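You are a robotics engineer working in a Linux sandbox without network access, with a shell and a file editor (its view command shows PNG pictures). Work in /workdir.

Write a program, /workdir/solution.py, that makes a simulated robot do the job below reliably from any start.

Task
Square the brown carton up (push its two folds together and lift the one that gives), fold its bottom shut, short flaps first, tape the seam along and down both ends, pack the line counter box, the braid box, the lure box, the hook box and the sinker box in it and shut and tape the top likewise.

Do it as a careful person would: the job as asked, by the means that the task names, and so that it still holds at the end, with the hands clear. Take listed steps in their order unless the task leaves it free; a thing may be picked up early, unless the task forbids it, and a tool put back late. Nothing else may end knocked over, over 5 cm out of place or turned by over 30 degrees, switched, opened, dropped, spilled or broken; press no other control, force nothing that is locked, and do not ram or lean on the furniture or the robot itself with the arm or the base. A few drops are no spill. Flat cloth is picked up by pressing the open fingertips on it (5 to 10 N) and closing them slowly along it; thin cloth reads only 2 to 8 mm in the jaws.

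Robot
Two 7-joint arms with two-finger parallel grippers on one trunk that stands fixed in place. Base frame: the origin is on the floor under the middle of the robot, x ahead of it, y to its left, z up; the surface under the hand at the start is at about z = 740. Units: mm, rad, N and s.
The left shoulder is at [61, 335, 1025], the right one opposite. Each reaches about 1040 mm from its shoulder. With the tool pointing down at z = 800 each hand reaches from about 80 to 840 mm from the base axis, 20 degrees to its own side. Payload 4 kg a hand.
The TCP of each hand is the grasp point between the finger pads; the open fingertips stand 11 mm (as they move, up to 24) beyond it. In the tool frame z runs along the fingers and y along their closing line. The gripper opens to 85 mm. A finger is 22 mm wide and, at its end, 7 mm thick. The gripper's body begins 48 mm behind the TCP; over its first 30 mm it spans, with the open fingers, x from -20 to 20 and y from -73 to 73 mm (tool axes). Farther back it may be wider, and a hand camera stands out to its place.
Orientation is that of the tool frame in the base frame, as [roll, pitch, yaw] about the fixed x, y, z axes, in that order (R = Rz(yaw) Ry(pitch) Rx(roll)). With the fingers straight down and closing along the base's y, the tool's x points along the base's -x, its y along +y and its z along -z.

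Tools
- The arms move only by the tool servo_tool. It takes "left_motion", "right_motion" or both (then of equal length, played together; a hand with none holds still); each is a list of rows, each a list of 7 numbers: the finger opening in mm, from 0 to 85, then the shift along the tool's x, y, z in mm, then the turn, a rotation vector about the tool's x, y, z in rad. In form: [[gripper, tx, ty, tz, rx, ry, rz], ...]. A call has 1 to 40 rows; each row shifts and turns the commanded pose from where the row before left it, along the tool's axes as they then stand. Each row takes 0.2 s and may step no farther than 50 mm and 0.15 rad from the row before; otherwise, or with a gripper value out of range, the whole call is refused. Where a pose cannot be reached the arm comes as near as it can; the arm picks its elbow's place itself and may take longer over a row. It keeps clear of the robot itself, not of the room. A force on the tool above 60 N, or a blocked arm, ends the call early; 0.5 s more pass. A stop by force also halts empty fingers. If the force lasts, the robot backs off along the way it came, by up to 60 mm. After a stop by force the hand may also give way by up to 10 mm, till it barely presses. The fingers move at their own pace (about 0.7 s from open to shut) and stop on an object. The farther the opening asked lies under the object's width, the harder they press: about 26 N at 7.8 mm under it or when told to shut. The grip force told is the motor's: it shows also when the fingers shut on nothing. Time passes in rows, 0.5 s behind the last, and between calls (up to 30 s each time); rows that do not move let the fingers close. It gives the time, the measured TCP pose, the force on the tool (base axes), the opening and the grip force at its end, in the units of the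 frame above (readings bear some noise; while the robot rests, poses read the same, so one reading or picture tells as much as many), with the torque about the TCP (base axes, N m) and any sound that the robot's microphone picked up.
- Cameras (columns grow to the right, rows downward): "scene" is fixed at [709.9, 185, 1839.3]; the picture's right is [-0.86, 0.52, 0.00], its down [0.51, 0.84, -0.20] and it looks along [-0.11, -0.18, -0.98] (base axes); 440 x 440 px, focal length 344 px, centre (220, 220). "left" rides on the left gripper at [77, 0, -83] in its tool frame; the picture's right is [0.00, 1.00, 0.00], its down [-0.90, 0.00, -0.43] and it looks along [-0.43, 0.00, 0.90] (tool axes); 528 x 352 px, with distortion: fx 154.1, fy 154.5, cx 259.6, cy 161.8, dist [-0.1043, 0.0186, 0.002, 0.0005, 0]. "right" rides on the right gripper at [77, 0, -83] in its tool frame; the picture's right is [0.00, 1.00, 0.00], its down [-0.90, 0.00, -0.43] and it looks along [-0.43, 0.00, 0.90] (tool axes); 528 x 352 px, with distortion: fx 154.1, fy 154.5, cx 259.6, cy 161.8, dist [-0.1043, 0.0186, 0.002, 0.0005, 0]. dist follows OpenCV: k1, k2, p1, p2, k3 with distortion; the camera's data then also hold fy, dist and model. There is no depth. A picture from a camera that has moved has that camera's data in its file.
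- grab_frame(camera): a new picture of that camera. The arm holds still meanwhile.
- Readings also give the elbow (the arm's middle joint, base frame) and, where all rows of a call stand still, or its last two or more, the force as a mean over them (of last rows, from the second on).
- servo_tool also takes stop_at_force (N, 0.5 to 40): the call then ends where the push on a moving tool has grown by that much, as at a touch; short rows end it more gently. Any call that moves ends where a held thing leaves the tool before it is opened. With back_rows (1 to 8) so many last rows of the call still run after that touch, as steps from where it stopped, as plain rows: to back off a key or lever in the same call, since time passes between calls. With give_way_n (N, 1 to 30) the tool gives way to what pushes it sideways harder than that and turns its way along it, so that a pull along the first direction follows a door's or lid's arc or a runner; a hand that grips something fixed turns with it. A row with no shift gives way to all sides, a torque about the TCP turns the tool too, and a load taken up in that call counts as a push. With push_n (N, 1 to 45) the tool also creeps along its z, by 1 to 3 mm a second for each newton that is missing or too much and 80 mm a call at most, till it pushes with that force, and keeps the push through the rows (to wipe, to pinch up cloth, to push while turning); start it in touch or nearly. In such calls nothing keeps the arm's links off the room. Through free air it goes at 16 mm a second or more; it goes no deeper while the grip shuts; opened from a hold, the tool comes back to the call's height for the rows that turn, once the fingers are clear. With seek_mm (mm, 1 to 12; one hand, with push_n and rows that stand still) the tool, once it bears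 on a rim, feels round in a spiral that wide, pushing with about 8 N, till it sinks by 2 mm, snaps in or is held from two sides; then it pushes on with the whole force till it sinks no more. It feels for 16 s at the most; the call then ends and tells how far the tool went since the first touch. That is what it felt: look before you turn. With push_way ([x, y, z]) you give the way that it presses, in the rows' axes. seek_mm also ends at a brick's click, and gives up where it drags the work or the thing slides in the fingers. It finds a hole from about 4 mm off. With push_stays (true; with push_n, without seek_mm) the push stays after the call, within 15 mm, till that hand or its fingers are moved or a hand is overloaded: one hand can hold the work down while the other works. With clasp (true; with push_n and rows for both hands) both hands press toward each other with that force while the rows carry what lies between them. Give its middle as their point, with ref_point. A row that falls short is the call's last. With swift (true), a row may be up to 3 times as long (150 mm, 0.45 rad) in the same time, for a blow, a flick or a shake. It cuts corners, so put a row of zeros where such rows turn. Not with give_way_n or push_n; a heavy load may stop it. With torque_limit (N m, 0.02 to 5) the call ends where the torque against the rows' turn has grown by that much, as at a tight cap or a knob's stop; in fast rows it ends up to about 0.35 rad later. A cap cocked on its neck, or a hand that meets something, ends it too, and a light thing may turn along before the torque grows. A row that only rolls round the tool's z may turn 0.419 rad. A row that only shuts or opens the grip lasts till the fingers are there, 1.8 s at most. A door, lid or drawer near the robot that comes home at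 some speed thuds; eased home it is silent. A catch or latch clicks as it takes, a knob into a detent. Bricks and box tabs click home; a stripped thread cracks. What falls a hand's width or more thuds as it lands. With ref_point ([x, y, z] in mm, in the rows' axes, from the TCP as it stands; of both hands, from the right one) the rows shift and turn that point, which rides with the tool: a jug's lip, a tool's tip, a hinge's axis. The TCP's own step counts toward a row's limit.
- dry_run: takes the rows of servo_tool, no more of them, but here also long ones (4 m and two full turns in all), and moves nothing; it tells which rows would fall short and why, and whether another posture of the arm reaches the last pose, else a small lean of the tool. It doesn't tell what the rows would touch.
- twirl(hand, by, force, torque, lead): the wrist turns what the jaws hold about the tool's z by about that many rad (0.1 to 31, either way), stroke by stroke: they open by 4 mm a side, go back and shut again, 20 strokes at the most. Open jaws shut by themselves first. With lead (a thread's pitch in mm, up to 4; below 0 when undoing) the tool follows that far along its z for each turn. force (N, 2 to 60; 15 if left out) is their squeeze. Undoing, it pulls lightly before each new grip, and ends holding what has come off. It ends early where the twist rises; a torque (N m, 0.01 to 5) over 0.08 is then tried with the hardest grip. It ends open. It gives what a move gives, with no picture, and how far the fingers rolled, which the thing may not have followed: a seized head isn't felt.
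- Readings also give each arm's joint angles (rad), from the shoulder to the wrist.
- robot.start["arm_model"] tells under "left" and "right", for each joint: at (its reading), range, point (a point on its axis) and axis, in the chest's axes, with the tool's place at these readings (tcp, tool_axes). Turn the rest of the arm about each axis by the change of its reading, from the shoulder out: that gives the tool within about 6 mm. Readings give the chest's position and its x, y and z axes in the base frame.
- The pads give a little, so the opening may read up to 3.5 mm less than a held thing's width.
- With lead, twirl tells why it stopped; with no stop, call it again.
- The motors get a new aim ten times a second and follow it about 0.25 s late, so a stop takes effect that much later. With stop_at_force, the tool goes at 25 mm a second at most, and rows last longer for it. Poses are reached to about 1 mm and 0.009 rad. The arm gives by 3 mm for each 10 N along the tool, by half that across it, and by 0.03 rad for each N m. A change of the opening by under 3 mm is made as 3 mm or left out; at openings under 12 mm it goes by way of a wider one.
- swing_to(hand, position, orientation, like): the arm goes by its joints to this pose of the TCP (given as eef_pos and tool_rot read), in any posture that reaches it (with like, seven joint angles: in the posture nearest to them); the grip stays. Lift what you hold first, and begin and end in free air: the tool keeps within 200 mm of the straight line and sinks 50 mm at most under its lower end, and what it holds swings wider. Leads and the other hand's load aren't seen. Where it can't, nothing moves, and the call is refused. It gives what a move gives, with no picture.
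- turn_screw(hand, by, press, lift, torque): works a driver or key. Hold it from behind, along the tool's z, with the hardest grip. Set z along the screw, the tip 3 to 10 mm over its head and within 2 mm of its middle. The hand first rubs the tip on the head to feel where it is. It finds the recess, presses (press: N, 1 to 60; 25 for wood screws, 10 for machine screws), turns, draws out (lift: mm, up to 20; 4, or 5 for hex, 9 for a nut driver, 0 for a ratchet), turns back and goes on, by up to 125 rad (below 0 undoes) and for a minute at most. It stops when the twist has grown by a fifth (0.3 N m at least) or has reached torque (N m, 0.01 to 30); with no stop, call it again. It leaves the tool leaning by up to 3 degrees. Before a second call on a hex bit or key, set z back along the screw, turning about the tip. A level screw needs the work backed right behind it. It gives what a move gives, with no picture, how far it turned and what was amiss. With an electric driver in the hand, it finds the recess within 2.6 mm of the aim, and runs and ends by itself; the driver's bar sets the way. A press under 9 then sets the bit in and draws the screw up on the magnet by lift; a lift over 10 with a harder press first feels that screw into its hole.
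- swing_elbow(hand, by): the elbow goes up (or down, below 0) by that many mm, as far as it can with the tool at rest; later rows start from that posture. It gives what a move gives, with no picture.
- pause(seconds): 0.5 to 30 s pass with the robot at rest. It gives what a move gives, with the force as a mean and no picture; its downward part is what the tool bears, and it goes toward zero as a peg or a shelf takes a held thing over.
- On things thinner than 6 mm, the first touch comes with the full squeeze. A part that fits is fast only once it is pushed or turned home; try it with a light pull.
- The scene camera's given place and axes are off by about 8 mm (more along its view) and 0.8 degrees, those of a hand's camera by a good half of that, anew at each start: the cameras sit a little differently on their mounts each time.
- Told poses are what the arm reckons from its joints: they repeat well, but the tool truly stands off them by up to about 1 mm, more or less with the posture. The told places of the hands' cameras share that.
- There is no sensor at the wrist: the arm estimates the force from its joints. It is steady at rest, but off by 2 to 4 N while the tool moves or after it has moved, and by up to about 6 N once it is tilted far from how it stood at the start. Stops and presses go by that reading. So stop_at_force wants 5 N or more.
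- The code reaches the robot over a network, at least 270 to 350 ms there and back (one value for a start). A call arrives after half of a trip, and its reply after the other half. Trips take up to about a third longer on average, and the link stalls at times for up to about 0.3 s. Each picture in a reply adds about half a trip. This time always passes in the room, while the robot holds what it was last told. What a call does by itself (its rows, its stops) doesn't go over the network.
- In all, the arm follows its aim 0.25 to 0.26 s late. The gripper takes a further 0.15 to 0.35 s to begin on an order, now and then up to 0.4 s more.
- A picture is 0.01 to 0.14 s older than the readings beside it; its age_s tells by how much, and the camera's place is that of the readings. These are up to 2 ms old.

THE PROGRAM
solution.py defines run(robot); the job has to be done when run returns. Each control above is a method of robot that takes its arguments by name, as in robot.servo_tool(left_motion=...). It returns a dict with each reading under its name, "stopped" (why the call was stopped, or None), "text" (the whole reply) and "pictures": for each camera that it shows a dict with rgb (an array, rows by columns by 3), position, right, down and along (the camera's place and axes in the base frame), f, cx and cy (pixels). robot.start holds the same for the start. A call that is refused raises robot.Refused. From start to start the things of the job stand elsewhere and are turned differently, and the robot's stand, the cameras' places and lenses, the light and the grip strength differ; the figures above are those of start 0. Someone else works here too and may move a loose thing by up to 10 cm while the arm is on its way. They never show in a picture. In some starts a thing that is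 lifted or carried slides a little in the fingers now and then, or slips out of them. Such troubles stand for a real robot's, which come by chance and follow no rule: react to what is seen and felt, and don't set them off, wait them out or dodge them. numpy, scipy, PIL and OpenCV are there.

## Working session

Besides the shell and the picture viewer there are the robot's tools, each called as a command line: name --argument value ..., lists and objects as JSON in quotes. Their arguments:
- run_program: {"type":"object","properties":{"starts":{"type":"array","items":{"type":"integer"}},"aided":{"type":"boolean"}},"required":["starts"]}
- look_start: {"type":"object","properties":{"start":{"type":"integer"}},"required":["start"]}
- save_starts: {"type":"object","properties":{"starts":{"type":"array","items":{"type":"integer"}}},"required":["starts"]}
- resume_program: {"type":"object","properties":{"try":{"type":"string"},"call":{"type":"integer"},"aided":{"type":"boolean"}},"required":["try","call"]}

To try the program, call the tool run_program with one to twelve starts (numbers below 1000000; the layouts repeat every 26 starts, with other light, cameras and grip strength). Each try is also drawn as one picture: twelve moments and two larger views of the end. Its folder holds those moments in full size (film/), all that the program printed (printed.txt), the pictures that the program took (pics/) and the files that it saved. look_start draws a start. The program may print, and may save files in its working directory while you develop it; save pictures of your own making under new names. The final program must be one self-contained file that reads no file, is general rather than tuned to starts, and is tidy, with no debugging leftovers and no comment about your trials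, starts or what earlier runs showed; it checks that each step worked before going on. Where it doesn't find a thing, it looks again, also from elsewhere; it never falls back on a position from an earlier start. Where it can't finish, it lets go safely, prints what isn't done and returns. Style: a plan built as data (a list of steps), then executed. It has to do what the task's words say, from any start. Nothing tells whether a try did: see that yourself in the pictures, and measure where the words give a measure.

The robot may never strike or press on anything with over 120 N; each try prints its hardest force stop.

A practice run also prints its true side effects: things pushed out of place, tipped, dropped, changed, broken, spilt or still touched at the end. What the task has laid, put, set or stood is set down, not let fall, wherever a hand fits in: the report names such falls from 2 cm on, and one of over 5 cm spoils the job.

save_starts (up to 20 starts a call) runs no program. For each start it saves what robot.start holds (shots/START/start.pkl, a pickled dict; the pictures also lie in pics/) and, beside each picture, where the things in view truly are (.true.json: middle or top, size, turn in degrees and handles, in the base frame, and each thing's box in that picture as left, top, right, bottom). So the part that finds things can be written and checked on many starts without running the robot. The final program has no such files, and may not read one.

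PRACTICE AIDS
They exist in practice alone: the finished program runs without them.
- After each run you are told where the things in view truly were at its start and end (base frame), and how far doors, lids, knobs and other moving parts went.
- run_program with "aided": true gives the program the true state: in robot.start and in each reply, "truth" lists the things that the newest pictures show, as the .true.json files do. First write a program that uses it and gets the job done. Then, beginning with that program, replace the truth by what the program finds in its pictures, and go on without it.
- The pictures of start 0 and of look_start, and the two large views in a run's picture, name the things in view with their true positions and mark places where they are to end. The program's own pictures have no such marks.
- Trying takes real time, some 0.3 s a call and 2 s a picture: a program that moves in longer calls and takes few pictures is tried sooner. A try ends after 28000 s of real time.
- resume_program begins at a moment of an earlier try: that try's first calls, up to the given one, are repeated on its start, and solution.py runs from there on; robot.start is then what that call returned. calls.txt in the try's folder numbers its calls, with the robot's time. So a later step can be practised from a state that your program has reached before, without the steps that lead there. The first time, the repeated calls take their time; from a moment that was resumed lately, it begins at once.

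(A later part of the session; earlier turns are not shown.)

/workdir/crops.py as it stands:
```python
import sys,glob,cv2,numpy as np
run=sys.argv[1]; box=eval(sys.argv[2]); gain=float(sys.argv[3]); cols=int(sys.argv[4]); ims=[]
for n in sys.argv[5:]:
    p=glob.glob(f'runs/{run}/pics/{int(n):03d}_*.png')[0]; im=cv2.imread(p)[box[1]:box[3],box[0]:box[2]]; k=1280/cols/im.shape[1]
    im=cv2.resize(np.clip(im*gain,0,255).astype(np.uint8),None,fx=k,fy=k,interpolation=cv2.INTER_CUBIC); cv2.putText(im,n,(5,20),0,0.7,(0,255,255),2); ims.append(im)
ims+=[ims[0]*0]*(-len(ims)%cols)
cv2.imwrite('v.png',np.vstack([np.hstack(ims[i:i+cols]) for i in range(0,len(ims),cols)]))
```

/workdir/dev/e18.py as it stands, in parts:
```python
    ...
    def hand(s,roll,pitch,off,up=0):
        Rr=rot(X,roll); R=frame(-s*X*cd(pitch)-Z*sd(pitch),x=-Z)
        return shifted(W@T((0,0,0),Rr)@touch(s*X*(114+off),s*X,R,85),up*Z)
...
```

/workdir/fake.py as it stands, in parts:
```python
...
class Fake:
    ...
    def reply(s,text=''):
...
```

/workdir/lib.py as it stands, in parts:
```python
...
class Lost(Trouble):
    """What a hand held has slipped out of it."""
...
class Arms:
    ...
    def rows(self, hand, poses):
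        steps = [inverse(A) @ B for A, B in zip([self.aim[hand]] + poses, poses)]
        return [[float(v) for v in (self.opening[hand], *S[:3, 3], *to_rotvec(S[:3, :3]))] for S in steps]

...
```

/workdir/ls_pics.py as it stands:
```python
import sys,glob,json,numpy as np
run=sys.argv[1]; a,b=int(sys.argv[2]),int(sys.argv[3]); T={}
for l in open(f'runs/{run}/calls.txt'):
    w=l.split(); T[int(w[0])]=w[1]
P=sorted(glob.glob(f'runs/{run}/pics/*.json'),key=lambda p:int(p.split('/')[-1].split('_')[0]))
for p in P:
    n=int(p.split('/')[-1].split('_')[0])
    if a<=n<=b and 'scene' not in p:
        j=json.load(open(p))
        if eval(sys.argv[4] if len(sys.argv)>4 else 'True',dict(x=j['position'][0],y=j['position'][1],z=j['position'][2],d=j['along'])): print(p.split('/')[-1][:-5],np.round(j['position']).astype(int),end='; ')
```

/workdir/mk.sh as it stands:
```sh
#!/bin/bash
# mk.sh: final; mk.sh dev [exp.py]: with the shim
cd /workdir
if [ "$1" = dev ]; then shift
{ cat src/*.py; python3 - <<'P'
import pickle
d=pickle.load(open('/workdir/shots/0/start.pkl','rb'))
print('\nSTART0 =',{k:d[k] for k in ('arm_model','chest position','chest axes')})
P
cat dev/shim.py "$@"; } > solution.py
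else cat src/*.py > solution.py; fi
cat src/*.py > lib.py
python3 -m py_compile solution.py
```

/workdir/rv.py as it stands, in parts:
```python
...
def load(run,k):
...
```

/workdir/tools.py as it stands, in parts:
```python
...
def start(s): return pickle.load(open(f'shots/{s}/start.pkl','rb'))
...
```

```bash
cd /workdir && cat > ends.py <<'E'
import sys,glob,json,cv2,numpy as np
# last pictures from both ends (top seam) and pictures before the turn-over (bottom seam)
run=sys.argv[1]; starts=sys.argv[2:]; rows=[]
for s in starts:
    P=sorted(glob.glob(f'runs/{run}_start{s}/pics/*.json'),key=lambda p:int(p.split('/')[-1].split('_')[0]))
    L=[(int(p.split('/')[-1].split('_')[0]),p,json.load(open(p))) for p in P if 'scene' not in p]
    ch=[(n,p) for n,p,j in L if 972<j['position'][2]<990 and abs(j['along'][1])>0.5]
    print(s,[(n,p.split('_')[-1][0]) for n,p in ch])
E
python ends.py 079 1041 1043 1045 1047 1049 1051 1053 1055 1057 1059 1061 1063; python ls_pics.py 079_start1041 195 265
```

```text
1041 []
1043 []
1045 []
1047 []
1049 []
1051 []
1053 []
1055 []
1057 []
1059 []
1061 []
1063 []
200_left [870 158 953]; 204_left [939 106 885]; 208_left [ 510 -111 1115]; 210_left [ 511 -111 1115]; 211_right [ 564  120 1029]; 218_left [ 494  304 1089]; 219_right [ 539   19 1028]; 228_left [ 859  166 1034]; 235_left [871 156 953]; 242_left [ 581  380 1056]; 243_right [ 602 -217 1057]; 244_left [ 581  380 1056]; 245_right [ 602 -217 1057]; 258_left [603 361 861]; 259_right [ 632 -196  862]; 
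```

```bash
cd /workdir && cat > ends.py <<'E'
import sys,glob,json,cv2,numpy as np
# the tape-check pictures of both ends, bottom seam and top seam
run=sys.argv[1]; out=sys.argv[2]; starts=sys.argv[3:]; rows=[]
for s in starts:
    P=sorted(glob.glob(f'runs/{run}_start{s}/pics/*.json'),key=lambda p:int(p.split('/')[-1].split('_')[0]))
    L={int(p.split('/')[-1].split('_')[0]):(p,json.load(open(p))) for p in P if 'scene' not in p}
    ch=[n for n in L if all(n+k in L for k in range(4)) and 'left' in L[n][0] and 'right' in L[n+1][0] and 'left' in L[n+2][0] and 'right' in L[n+3][0]
        and np.allclose(L[n][1]['position'],L[n+2][1]['position'],atol=1.5) and abs(L[n][1]['position'][2]-L[n+1][1]['position'][2])<65 and L[n][1]['position'][1]-L[n+1][1]['position'][1]>450]
    print(s,ch)
    ims=[]
    for n in (ch[0]+2,ch[0]+3,ch[-1]+2,ch[-1]+3):
        im=cv2.imread(L[n][0][:-5]+'.png')[70:250,170:350].astype(float); im*=110/np.median(im[60:120,60:120].mean(2))
        im=cv2.resize(np.clip(im,0,255).astype(np.uint8),(320,320),interpolation=cv2.INTER_CUBIC); cv2.putText(im,f'{s} {n}',(5,20),0,0.6,(0,255,255),2); ims.append(im)
    rows.append(np.hstack(ims))
cv2.imwrite(out,np.vstack(rows))
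E
python ends.py 079 v/e1.png 1041 1043 1045 1047;python ends.py 079 v/e2.png 1049 1051 1053 1055; python ends.py 079 v/e3.png 1057 1059 1061 1063
```

```text
1041 [242, 570]
1043 [271, 605]
1045 [259, 609]
1047 [259, 581]
1049 [217, 540]
1051 [258, 592]
1053 [269, 621]
1055 [255, 589]
1057 [259, 616]
1059 [258, 591]
1061 [262, 639]
1063 [257, 621]
```

View /workdir/v/e1.png

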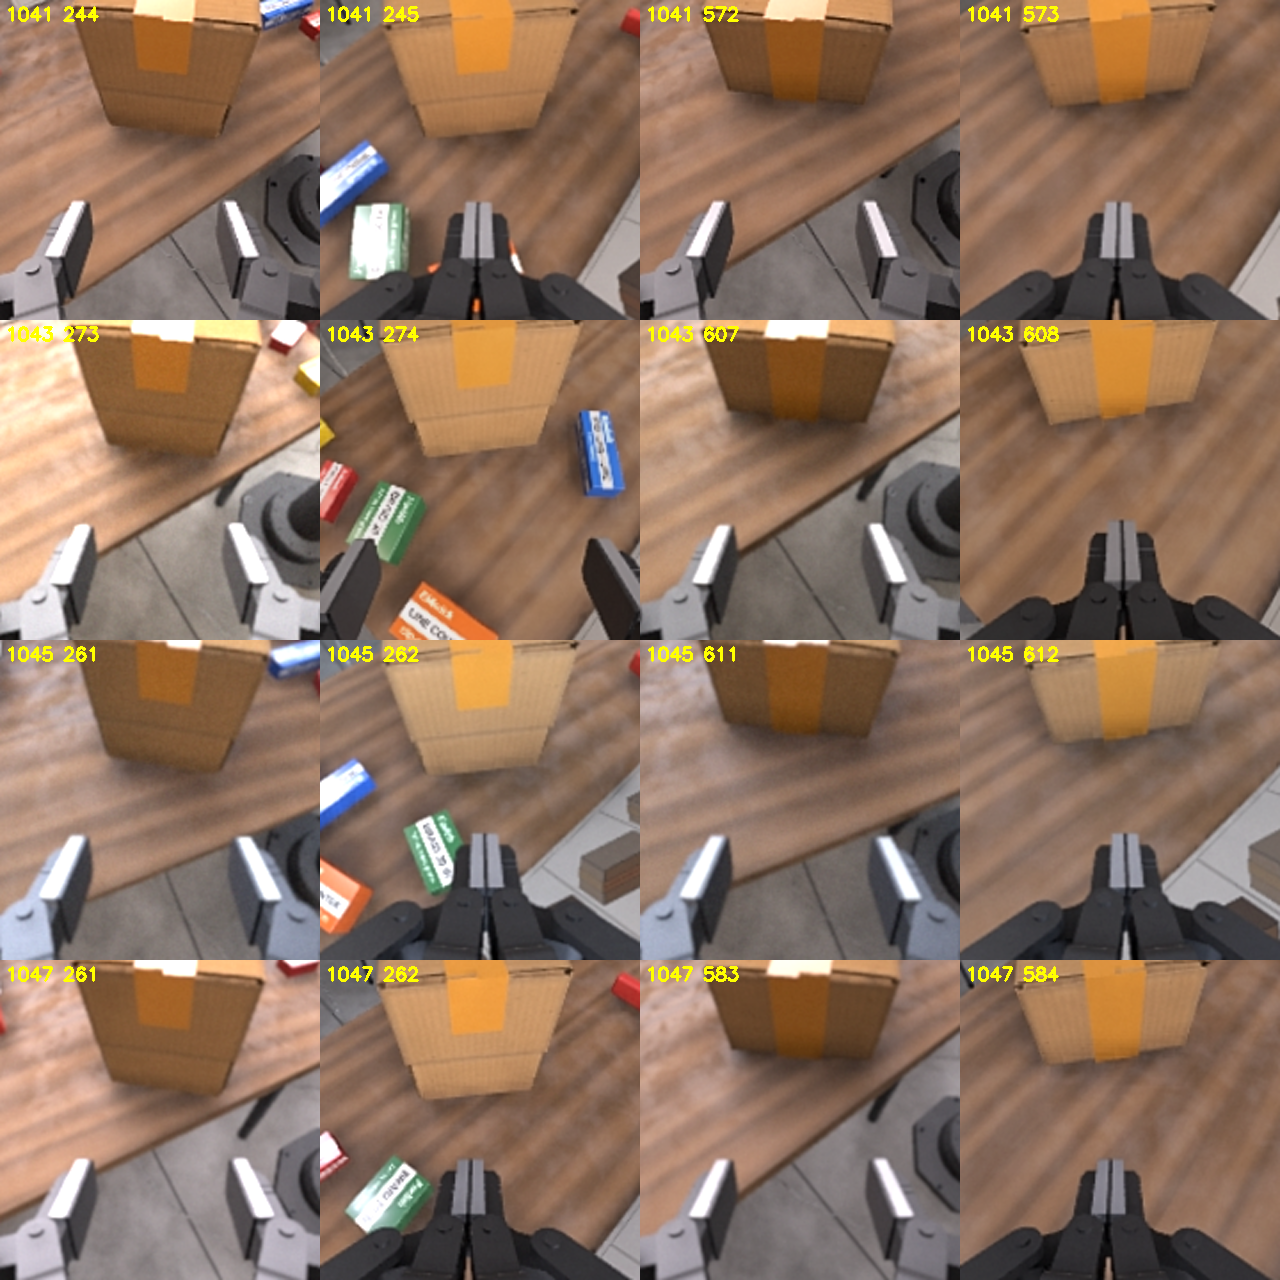

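View /workdir/v/e2.png

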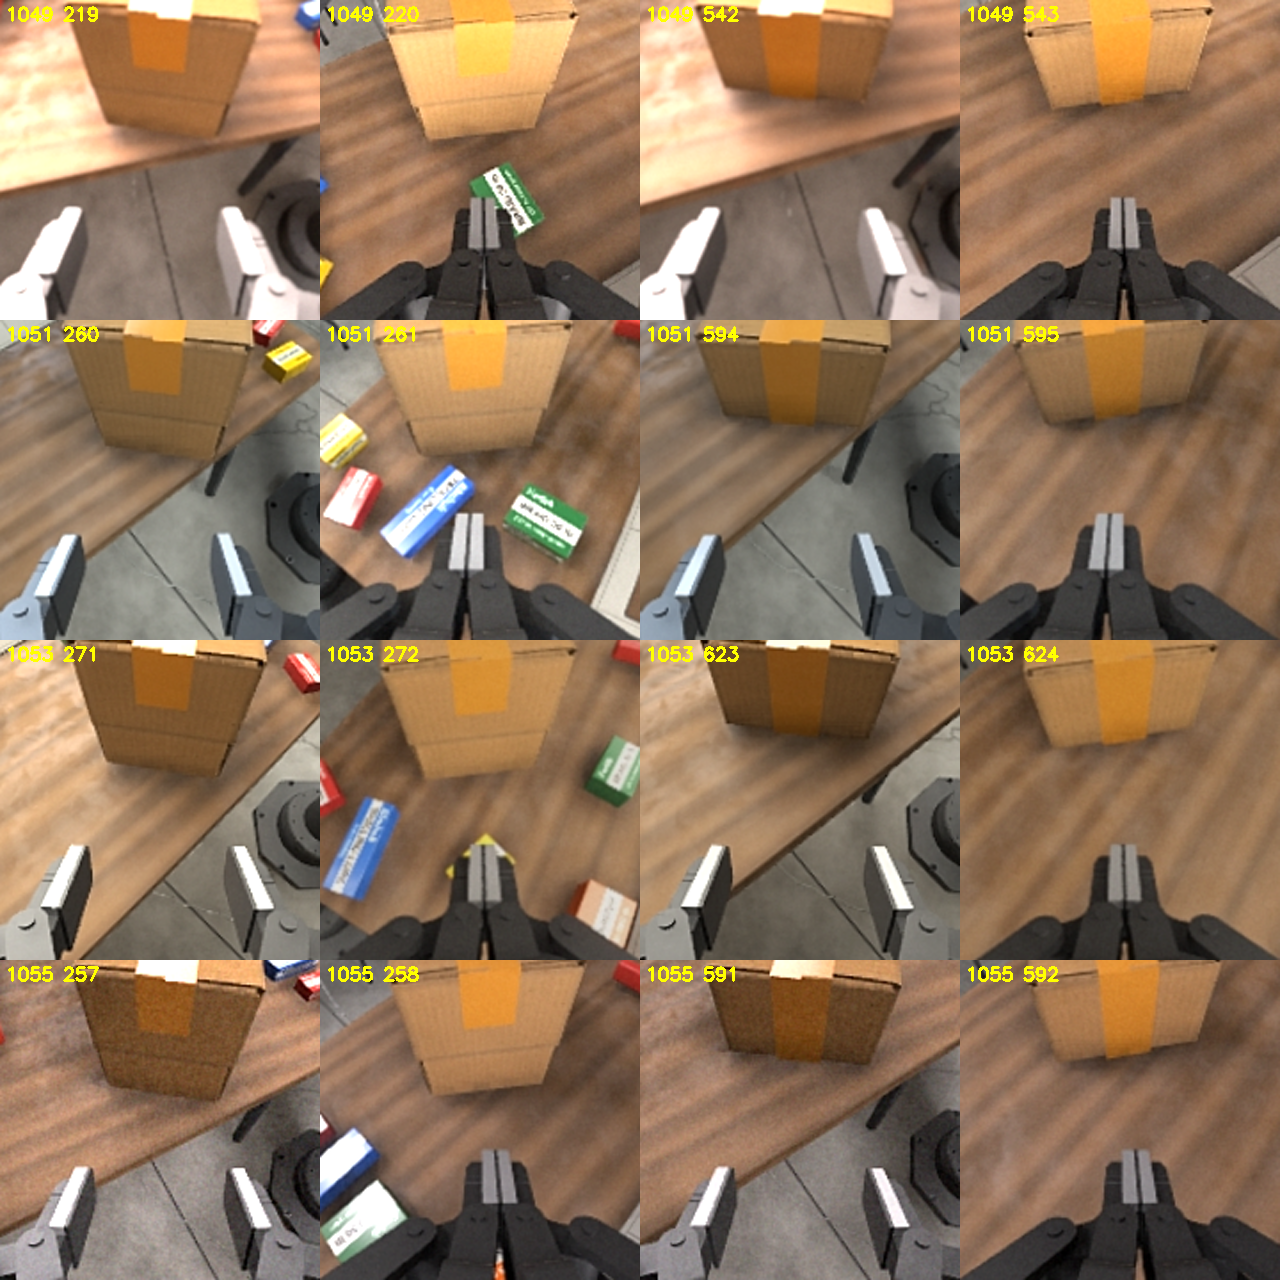

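View /workdir/v/e3.png

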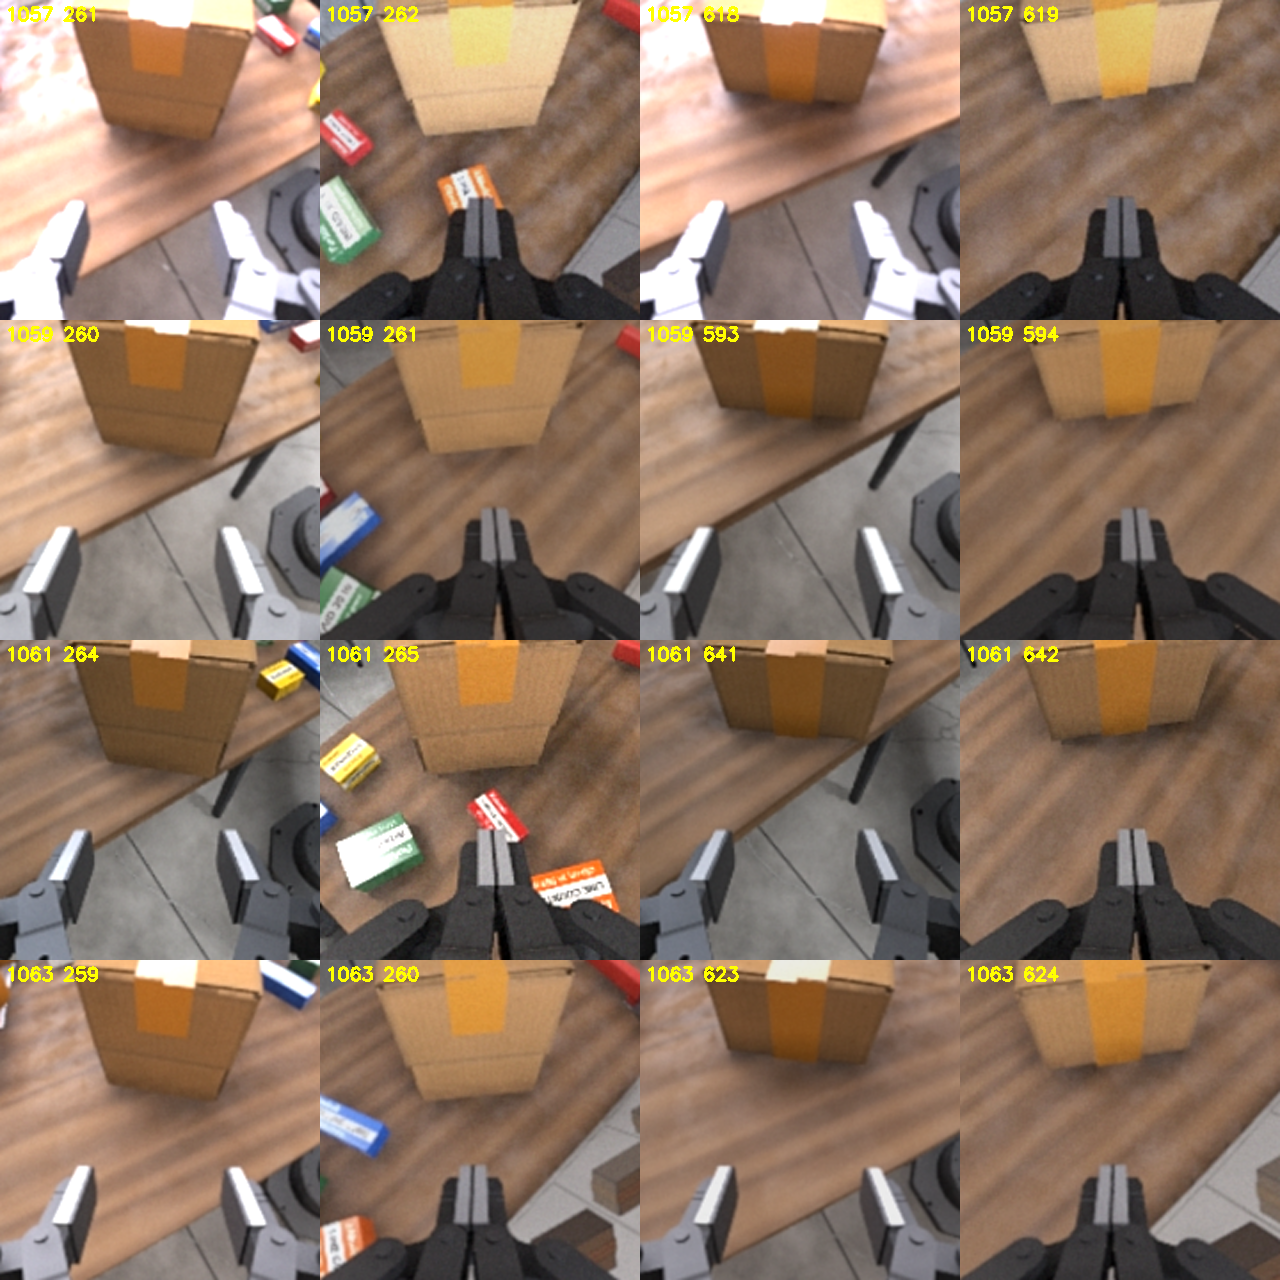

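```bash
cd /workdir && head -5 runs/079_start1061/calls.txt; cat runs/079_start10*/calls.txt | awk '{$1="";$2="";print}' | sed 's/[0-9.]\+/N/g' | sort | uniq -c | sort -rn | head -20; ls runs/079_start1061/film; sed -n 2215,2309p solution.py
```

```text
1 0.2 s dry_run
2 4.0 s servo_tool
3 4.4 s dry_run
4 8.4 s servo_tool
5 8.7 s grab_frame
   2824   s grab_frame
   2632   s servo_tool
   1024   s dry_run
    388   s swing_to
     84   s pause
00_0s.png
01_156s.png
02_576s.png
03_747s.png
04_856s.png
05_931s.png
06_980s.png
07_1105s.png
08_1186s.png
09_1226s.png
10_1317s.png
11_1368s.png
        if not free:
            for other in job.packed:
                other.fallen = True
                look_in(job, other)
            raise Trouble('no place in the carton is free')
        way = next(filter(None, (packing_way(job, box, ways) for ways in free)), None)
        try:
            if way is None:
                handed_over = True
                hand_over(job, box)
                continue
            hand, turned, grasp, goal = way
            if take_box(job, box, hand, turned, grasp, [over_the_flaps(goal @ grasp), goal @ grasp]):
                set_box_in(job, box, hand, goal)
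                job.packed.append(box)
                if not see_inside(job, box, hand) and not look_in(job, box):
                    print('The %s was set down in the carton, but does not show there.' % name)
        except Lost:
            if fell_in(job, box, *job.held):
                job.packed.append(box)
    raise Trouble('the %s cannot be packed' % name)


def clear_hands(job):
    job.arms.grip(left=85, right=85)
    for hand in HANDS:
        job.park(hand)


# ---------------------------------------------------------------- the plan

# A box's slot is its x in the carton and its row: -1 is the far one, 1 the near one.
PLAN = [
    ('look round', look_round),
    ('slide the flat carton to a free place', slide_flat),
    ('bring the tape gun within reach', draw_gun_near),
    ('square the carton up', square_up),
    ('stand the carton bottom up', stand_up),
    ('fold the short flaps of the bottom', fold_short_flaps),
    ('fold the long flaps of the bottom', fold_long_flaps),
    ('tape the bottom', tape_seam),
    ('turn the carton over', turn_over),
    ('pack the line counter box', pack, 'line counter box', (-48, -1)),
    ('pack the braid box', pack, 'braid box', (48, -1)),
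    ('pack the lure box', pack, 'lure box', (-38, 1)),
    ('pack the hook box', pack, 'hook box', (60, 1)),
    ('pack the sinker box', pack, 'sinker box', (-2, 1)),
    ('fold the short flaps of the top', fold_short_flaps),
    ('fold the long flaps of the top', fold_long_flaps),
    ('tape the top', tape_seam),
    ('push the tape gun back to its place', push_gun_home),
    ('take the hands away', clear_hands),
]


def withdraw(job):
    """Set down what is held, draw the hands back and see how the carton stands, as far as all that can be done."""
    arms = job.arms
    with contextlib.suppress(Trouble, job.robot.Refused):
        if job.held.get('left') is job.gun and proper(inverse(job.grasp['left'])):
            lay_gun_down(job)
    for hand in HANDS:
        with contextlib.suppress(Trouble, job.robot.Refused):
            if hand in job.held:
                arms.go(**{hand: raised(arms.aim[hand], TABLE - arms.aim[hand][2, 3])}, speed=25, guard=8)
        with contextlib.suppress(Trouble, job.robot.Refused):
            if hand in job.held:
                job.held[hand].fallen = True
                job.let_go(hand, min(arms.width(hand) + 10, 85), job.under(hand, job.held[hand].state[2]))
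            arms.go(**{hand: backed(arms.aim[hand], 80)}, speed=25, guard=15)
            job.park(hand)
    if job.gun_home is not None:
        with contextlib.suppress(Trouble, job.robot.Refused):
            job.see_carton(job.carton.any_shape(), HANDS)


def carry_out(job, name, step, *details):
    """Do one step of the plan, if need be afresh; False if it cannot be done."""
    for _ in range(TRIES):
        try:
            step(job, *details)
            return True
        except (Trouble, job.robot.Refused) as trouble:
            print('Could not %s: %s.' % (name, trouble))
            withdraw(job)
    return False


def run(robot):
    job = Job(robot)
    for number, entry in enumerate(PLAN):
        if not carry_out(job, *entry):
            print('Not done: %s.' % '; '.join(name for name, *_ in PLAN[number:]))
            return
    print('The carton is packed and taped.')
```

```bash
cd /workdir && python ls_pics.py 079_start1041 425 490; echo; cat > fin.py <<'E'
import sys,glob,cv2,numpy as np
run=sys.argv[1]; out=sys.argv[2]; ims=[]
for s in sys.argv[3:]:
    im=cv2.imread(sorted(glob.glob(f'runs/{run}_start{s}/film/*.png'))[-1]); im=cv2.resize(im,(360,360),interpolation=cv2.INTER_AREA); cv2.putText(im,s,(5,20),0,0.7,(0,255,255),2); ims.append(im)
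ims+=[ims[0]*0]*(-len(ims)%4)
cv2.imwrite(out,np.vstack([np.hstack(ims[i:i+4]) for i in range(0,len(ims),4)]))
E
python fin.py 079 v/f.png 1041 1043 1045 1047 1049 1051 1053 1055 1057 1059 1061 1063; grep -n "def see_inside" -A32 solution.py
```

```text
427_left [ 637   57 1047]; 428_right [ 360 -450 1130]; 429_left [ 637   57 1047]; 435_left [ 639   55 1046]; 436_right [ 360 -450 1130]; 437_left [ 639   55 1046]; 439_left [ 639   55 1046]; 440_right [ 360 -450 1130]; 442_left [ 639   55 1046]; 443_right [ 360 -450 1130]; 449_left [390 -25 963]; 452_left [390 -25 873]; 457_left [ 648   36 1068]; 458_right [ 360 -450 1130]; 459_left [ 648   36 1068]; 465_left [ 649   36 1068]; 466_right [ 360 -450 1130]; 467_left [ 649   36 1068]; 469_left [ 649   36 1068]; 470_right [ 360 -450 1130]; 476_left [622 365 932]; 477_right [ 650 -179  935]; 482_left [ 626  268 1007]; 483_right [ 644  -83 1009]; 485_left [ 626  268 1007]; 486_right [ 644  -83 1009]; 
2126:def see_inside(job, box, hand):
2127-    """Fit a box in the carton to what a hand's camera sees from above; False if it is not seen there."""
2128-    job.see_carton()
2129-    views, W, first, attitude = job.take(hand, gain=2.5), job.carton.middle(), box.state.copy(), box.attitude
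2130-    others = job.carton.blocks() + job.contents(box)
2131-
2132-    def fit(span, step, turns):
2133-        search(box, views, span, step, turns, others)
2134-        refine([box], views, others)
2135-        inside = (np.abs(apply(inverse(W), box.place()[:3, 3])[:2]) < (100, 65)).all()
2136-        return np.array(agreement(box, views, others)) * inside
2137-
2138-    if box.fallen:
2139-        box.state[:2] = W[:2, 3]
2140-        bases = {FLOOR, *(round(M[2, 3] + half[2]) for M, half in job.contents(box))}
2141-        edges, colour = best_attitude(box, lambda: fit(102, 6, range(0, 180, 10)), bases)
2142-    else:
2143-        edges, colour = fit(21, 3, range(-12, 13, 4))
2144-    if edges + colour > 0.55 and edges > 0.3 and colour > 0.1:
2145-        box.fallen = False
2146-        return True
2147-    box.lie(attitude, FLOOR)
2148-    box.state = first
2149-    return False
2150-
2151-
2152-def sweep(job, box):
2153-    """Push a box in the carton against the far wall, to make room for the next row.
2154-
2155-    The shut fingers go down beside it and open.  The hand's other side then bears on the carton, which stays put.
2156-    """
2157-    arms = job.arms
2158-    for attempt in range(TRIES):
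```

View /workdir/v/f.png

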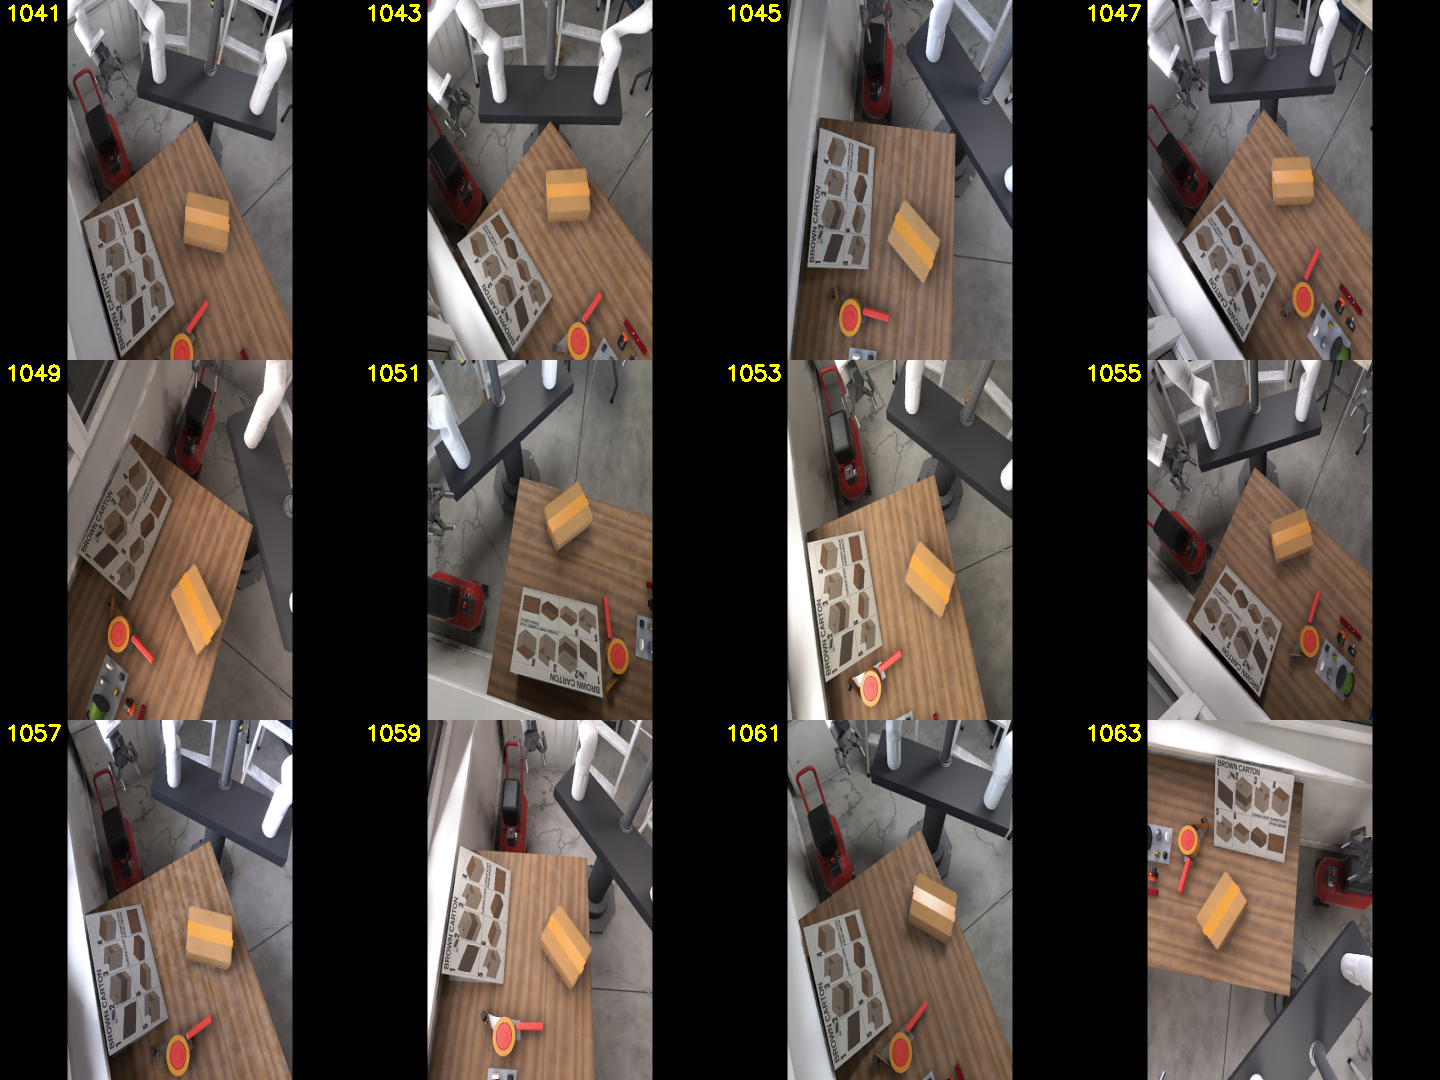

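```bash
cd /workdir && cat > ins.py <<'E'
import sys,glob,json,cv2,numpy as np
# the last look into the open carton
run=sys.argv[1]; out=sys.argv[2]; ims=[]
for s in sys.argv[3:]:
    P=sorted(glob.glob(f'runs/{run}_start{s}/pics/*.json'),key=lambda p:int(p.split('/')[-1].split('_')[0]))
    L={int(p.split('/')[-1].split('_')[0]):(p,json.load(open(p))) for p in P if 'scene' not in p}
    z=lambda n:L[n][1]['position'][2]
    ch=[n for n in L if n+1 in L and 922<z(n)<942 and 922<z(n+1)<942 and L[n][1]['position'][1]-L[n+1][1]['position'][1]>450]
    n=max(k for k in L if k<ch[-1] and L[k][1]['position'][1]>-300)
    im=cv2.imread(L[n][0][:-5]+'.png')[0:260,130:390].astype(float); im=255*(im/255)**0.6
    im=cv2.resize(im.astype(np.uint8),(360,360),interpolation=cv2.INTER_CUBIC); cv2.putText(im,f'{s} {n}',(5,20),0,0.7,(0,255,255),2); ims.append(im)
ims+=[ims[0]*0]*(-len(ims)%4)
cv2.imwrite(out,np.vstack([np.hstack(ims[i:i+4]) for i in range(0,len(ims),4)]))
E
python ins.py 079 v/i.png 1041 1043 1045 1047 1049 1051 1053 1055 1057 1059 1061 1063
```

```text
(no output)
```

View /workdir/v/i.png

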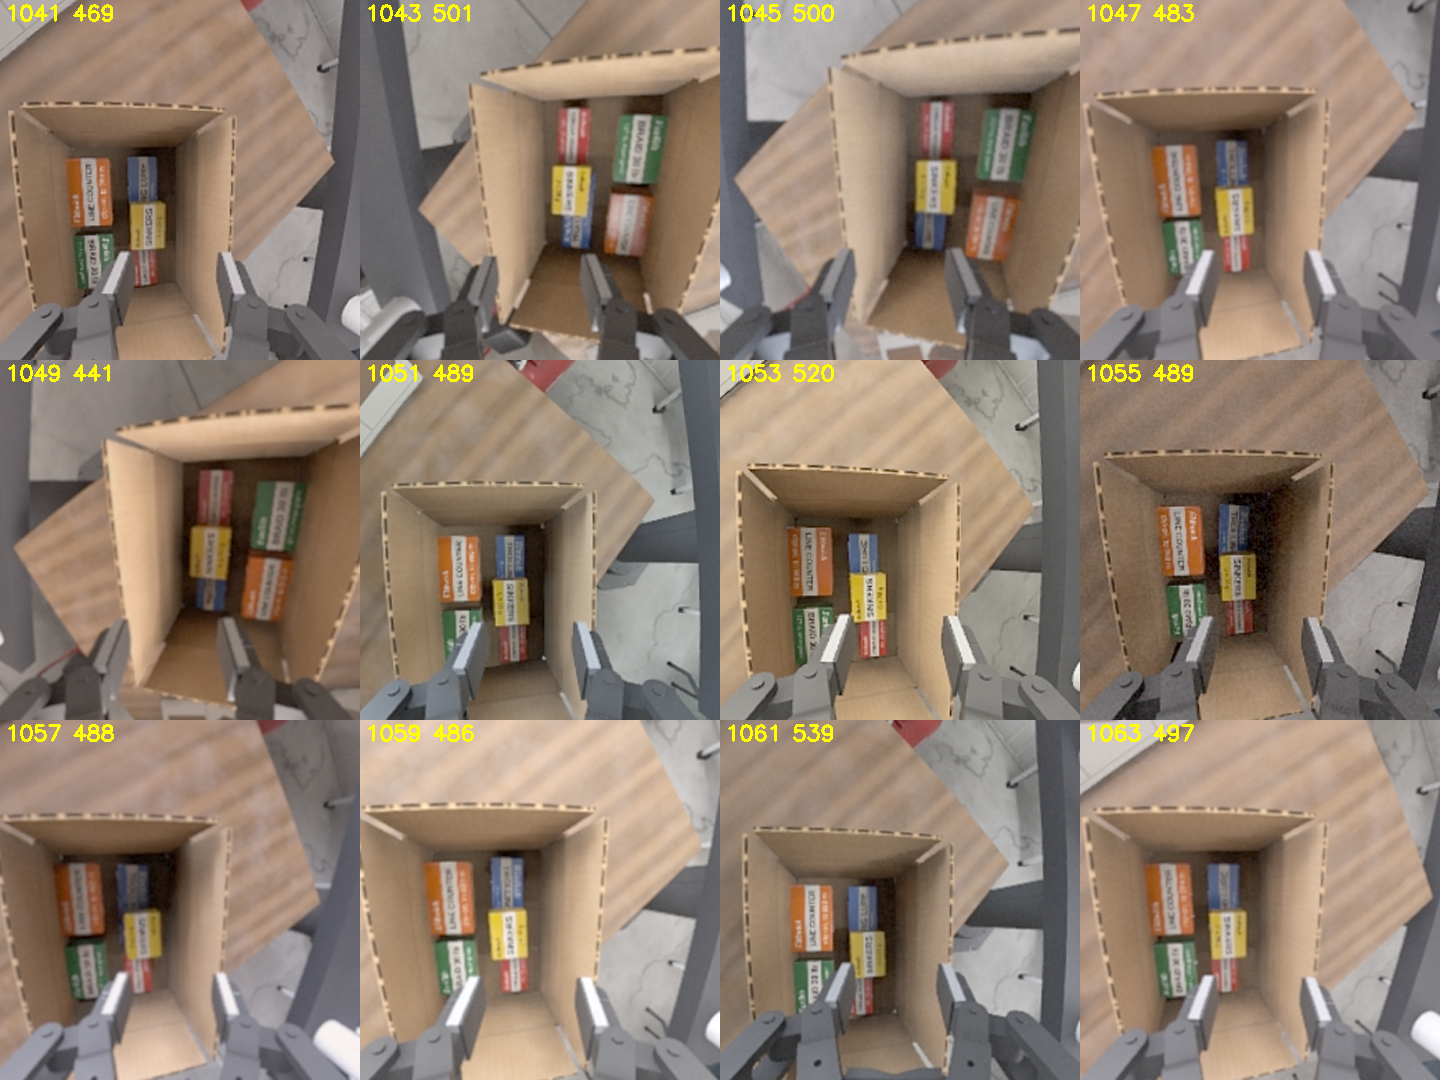

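```bash
cd /workdir && cp solution.py bak/solution_079.py && grep -n "Lost" solution.py && grep -n "raise Lost" -B22 -A6 solution.py && grep -n "print(" solution.py
```

```text
29:class Lost(Trouble):
342:                raise Lost('the %s hand has lost what it held' % hand)
1452:            except Lost:
1802:    except Lost:
2232:        except Lost:
320-        """Whether this was the last sound of the last call."""
321-        return bool(re.search(r'heard:.*%s\W*$' % sound, self.told['text'], re.MULTILINE))
322-
323-    def body(self, hand, posture=None):
324-        """Blocks that hold the arm and its hand, as they stand or in another posture."""
325-        M, joints, _ = self.chain[hand].forward(self.joints(hand) if posture is None else posture)
326-        M = self.pose(hand) if posture is None else M
327-        half = self.width(hand) / 2
328-        return [rod(joints[1], joints[3], 55), rod(joints[3], joints[5], 50),
329-                block(M, (-45, 45), (-45, 45), (-WRIST - 45, -80)), block(M, (-56, 99), (-30, 30), (-162, -85)),
330-                block(M, (-20, 20), (-72, 72), (-85, -46))] + [
331-                part for side in (1, -1) for part in (block(M, (-20, 20), (side * (half - 12), side * 72), (-46, -15)),
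332-                                                      block(M, (-11, 11), (side * half, side * (half + 9)), (-15, 22)))]
333-
334-    def note(self, reply, **aims):
335-        """Take in the reply to a call that was to bring hands to these poses.  False if it did not."""
336-        self.told = reply
337-        arrived = not reply['stopped'] and 'out of reach' not in reply['text']
338-        self.aim.update(aims if arrived else {hand: self.pose(hand) for hand in aims})
339-        for hand in HANDS:
340-            if self.load[hand] and self.width(hand) < self.least_width[hand]:
341-                self.load[hand] = ()
342:                raise Lost('the %s hand has lost what it held' % hand)
343-        return arrived
344-
345-    def wait(self, seconds):
346-        for left in np.arange(seconds, 0, -30):
347-            self.note(self.robot.pause(seconds=float(min(left, 30))))
348-
2231:                    print('The %s was set down in the carton, but does not show there.' % name)
2298:            print('Could not %s: %s.' % (name, trouble))
2307:            print('Not done: %s.' % '; '.join(name for name, *_ in PLAN[number:]))
2309:    print('The carton is packed and taped.')
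```

```bash
cd /workdir && python crops.py 079_start1061 "(190,20,350,140)" 1.3 2 264 265 641 642
```

```text
(no output)
```

View /workdir/v.png

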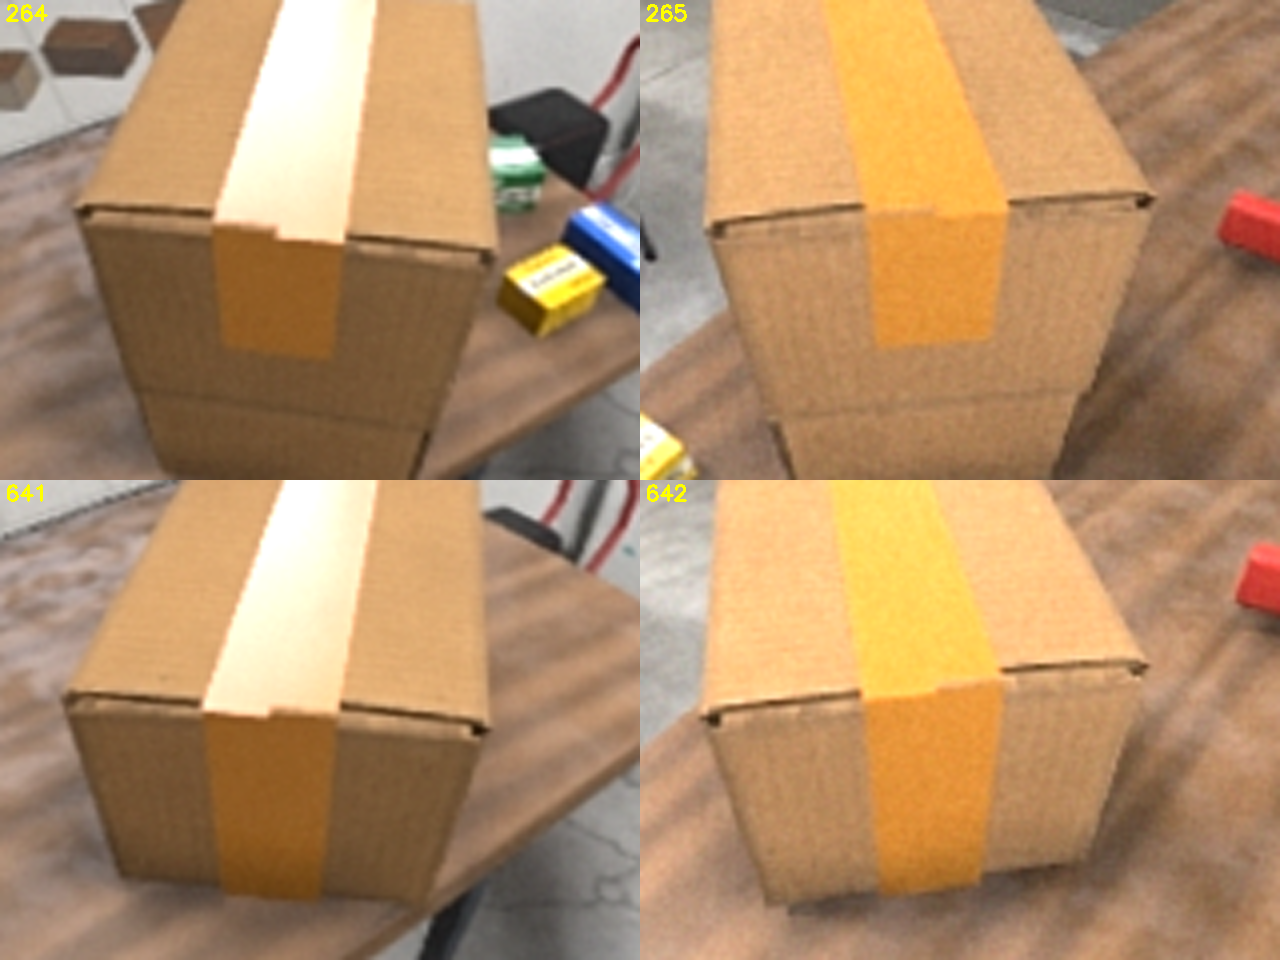

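```bash
cd /workdir && python - <<'E'
p='src/20_arms.py'; s=open(p).read()
old="""                self.load[hand] = ()
                raise Lost("""
new="""                self.load[hand] = ()
                print('At %.0f s a thing has slipped out of the %s hand.' % (reply['time_s'], hand))
                raise Lost("""
assert s.count(old)==1
open(p,'w').write(s.replace(old,new))
E
grep -n "time_s" src/*.py | head; grep -n "def pick" -A22 src/50_job.py; grep -n "def take_box" -A42 src/80_pack.py; ./mk.sh
```

```text
src/20_arms.py:199:                print('At %.0f s a thing has slipped out of the %s hand.' % (reply['time_s'], hand))
148:    def pick(self, hand, thing):
149-        """Take note that the jaws have closed on a thing."""
150-        arms, tool = self.arms, inverse(self.arms.pose(hand))
151-        self.held[hand], self.grasp[hand], thing.fallen = thing, tool @ thing.place(), False
152-        arms.load[hand] = [(tool @ M, half) for M, half in thing.bulk()]
153-        arms.least_width[hand] = (arms.width(hand) + arms.opening[hand]) / 2
154-        if thing is not self.carton:
155-            self.first_glimpse[hand] = self.glimpse(hand)
156-
157-    def glimpse(self, hand):
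158-        """How far off its grasp the hand's camera sees the held thing; None if that is not clear."""
159-        thing, views, fits = self.held[hand], self.take(hand), []
160-        usual, thing.spread = thing.spread, vec(8, 3, 6, 1.5, 1.5, 8)
161-        for slid in (False, True):
162-            thing.hold(self.arms.pose(hand) @ self.grasp[hand])
163-            if slid:
164-                search(thing, views, 36, 3, range(-18, 19, 3), angle=5, across=Z)
165-            refine([thing], views, reaches=(6, 4, 3, 2, 1.5) if slid else (12, 9, 6, 4, 3, 2, 1.5))
166-            fits.append((agreement(thing, views)[0] - 0.05 * slid, thing.state.copy()))
167-        thing.spread = usual
168-        edges, state = max(fits, key=lambda fit: fit[0])
169-        return state if edges > 0.5 else None
170-
87:def take_box(job, box, hand, turned, grasp, later):
88-    """Take a box off the table; False if it was not where it had been seen or the jaws did not get it."""
89-    arms, width = job.arms, box.size[1]
90-    taken = box.place() @ upright(0, 0, 0, turned) @ grasp
91-    job.park(OTHER[hand])
92-    arms.opening[hand] = width + 16
93-    if job.approach(hand, box, [raised(taken, 90), taken, raised(taken, 90)], later) > 10 or box.size[1] != width:
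94-        return False
95-    taken = box.place() @ upright(0, 0, 0, turned) @ grasp
96-    if arms.go(**{hand: [raised(taken, 60), taken]}, speed=25, rest=1, guard=12):
97-        arms.grip(**{hand: width - 4})
98-        if abs(arms.width(hand) - width + 0.5) < 2:
99-            box.put(arms.pose(hand) @ inverse(grasp))
100-            job.pick(hand, box)
101-            arms.move(**{hand: raised(taken, 90)}, speed=100)
102-            return True
103-        arms.grip(**{hand: width + 16})
104-    arms.move(**{hand: raised(taken, 90)})
105-    return False
106-
107-
108-def hand_over(job, box):
109-    """Set a box that neither hand can bring to its slot down in a free place that both reach."""
110-    arms, here = job.arms, box.place()
111-
112-    def room(hand, M):
113-        return min(room_to_take(job, box, M), arms.chain[hand].spare_reach(M, raised(M, 90)) / 2, 25)
114-
115-    hand, grasp = max(((hand, box_grasp(box, lean, facing)) for hand in HANDS for lean in (0, -20, 20) for facing in (1, -1)),
116-                      key=lambda way: room(way[0], here @ way[1]))
117-    spots = [upright(*(a + b) / 2, here[2, 3], yaw_of(here) + turned) for turned in (0, -45, 45, 90)
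118-             for a, b in itertools.combinations_with_replacement(job.box_places, 2)]
119-    spot = max(spots, key=lambda M: min(room(hand, M @ grasp), room(OTHER[hand], M @ box_grasp(box, 0, 1))))
120-    if take_box(job, box, hand, 0, grasp, [raised(spot @ grasp, 90), spot @ grasp]):
121-        arms.travel(hand, [raised(spot @ grasp, 90), spot @ grasp])
122-        arms.go(**{hand: raised(spot @ grasp, 1)}, speed=25, rest=1, guard=12)
123-        job.let_go(hand, box.size[1] + 16, spot)
124-        arms.move(**{hand: raised(arms.aim[hand], 90)})
125-
126-
127-def set_box_in(job, box, hand, goal):
128-    """Carry the held box over the carton, lower it into its slot and let go."""
129-    arms, slot = job.arms, inverse(job.carton.middle()) @ goal
```

```bash
cd /workdir && python - <<'E'
import pickle
d=pickle.load(open('shots/0/start.pkl','rb')); print(list(d), type(d['time_s']))
E
grep -n "time_s" dev/shim.py an.py | head -5; grep -n "self.note(\|arms.note(" src/*.py
```

```text
['stopped', 'text', 'time_s', 'left_eef_pos', 'left_tool_rot', 'left_force', 'left_moment', 'left_grip_width', 'left_gripper_force', 'left_joint angles', 'left_elbow', 'right_eef_pos', 'right_tool_rot', 'right_force', 'right_moment', 'right_grip_width', 'right_gripper_force', 'right_joint angles', 'right_elbow', 'chest position', 'chest axes', 'pictures', 'arm_model'] <class 'float'>
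dev/shim.py:28:                Dev.t=r['time_s']; hs=[h for h in HANDS if h+'_motion' in k or k.get('hand')==h] or HANDS
dev/shim.py:31:                LOG(Dev.calls, '%.0fs'%r['time_s'], n[:5], who.name, *['%s %s F %s g%.1f'%(h[0].upper(), I(r[h+'_eef_pos']), I(r[h+'_force']), r[h+'_grip_width'])+(' q[%s]'%I(100*np.array(r[h+'_joint angles']))) for h in hs], ('LIKE '+I(100*(np.array(r[k['hand']+'_joint angles'])-k['like']))+' elbow %.0f'%Dev.job.arms.chain[k['hand']].forward(k['like'])[1][3,2]) if n=='swing_to' and np.abs(np.array(r[k['hand']+'_joint angles'])-k['like']).max()>0.25 else '', ('STOP %d '%len(k.get(hs[0]+'_motion',[]))+r['stopped'][:60]) if r['stopped'] else '', *[l[:110] for l in x])
src/20_arms.py:205:            self.note(self.robot.pause(seconds=float(min(left, 30))))
src/20_arms.py:232:            if self.note(reply, **{hand: poses[:40][-1] for hand, poses in plan.items()}):
src/20_arms.py:354:                if not self.note(reply, **{hand: M}) or np.abs(self.joints(hand) - leg[-1]).max() > 0.6:
```

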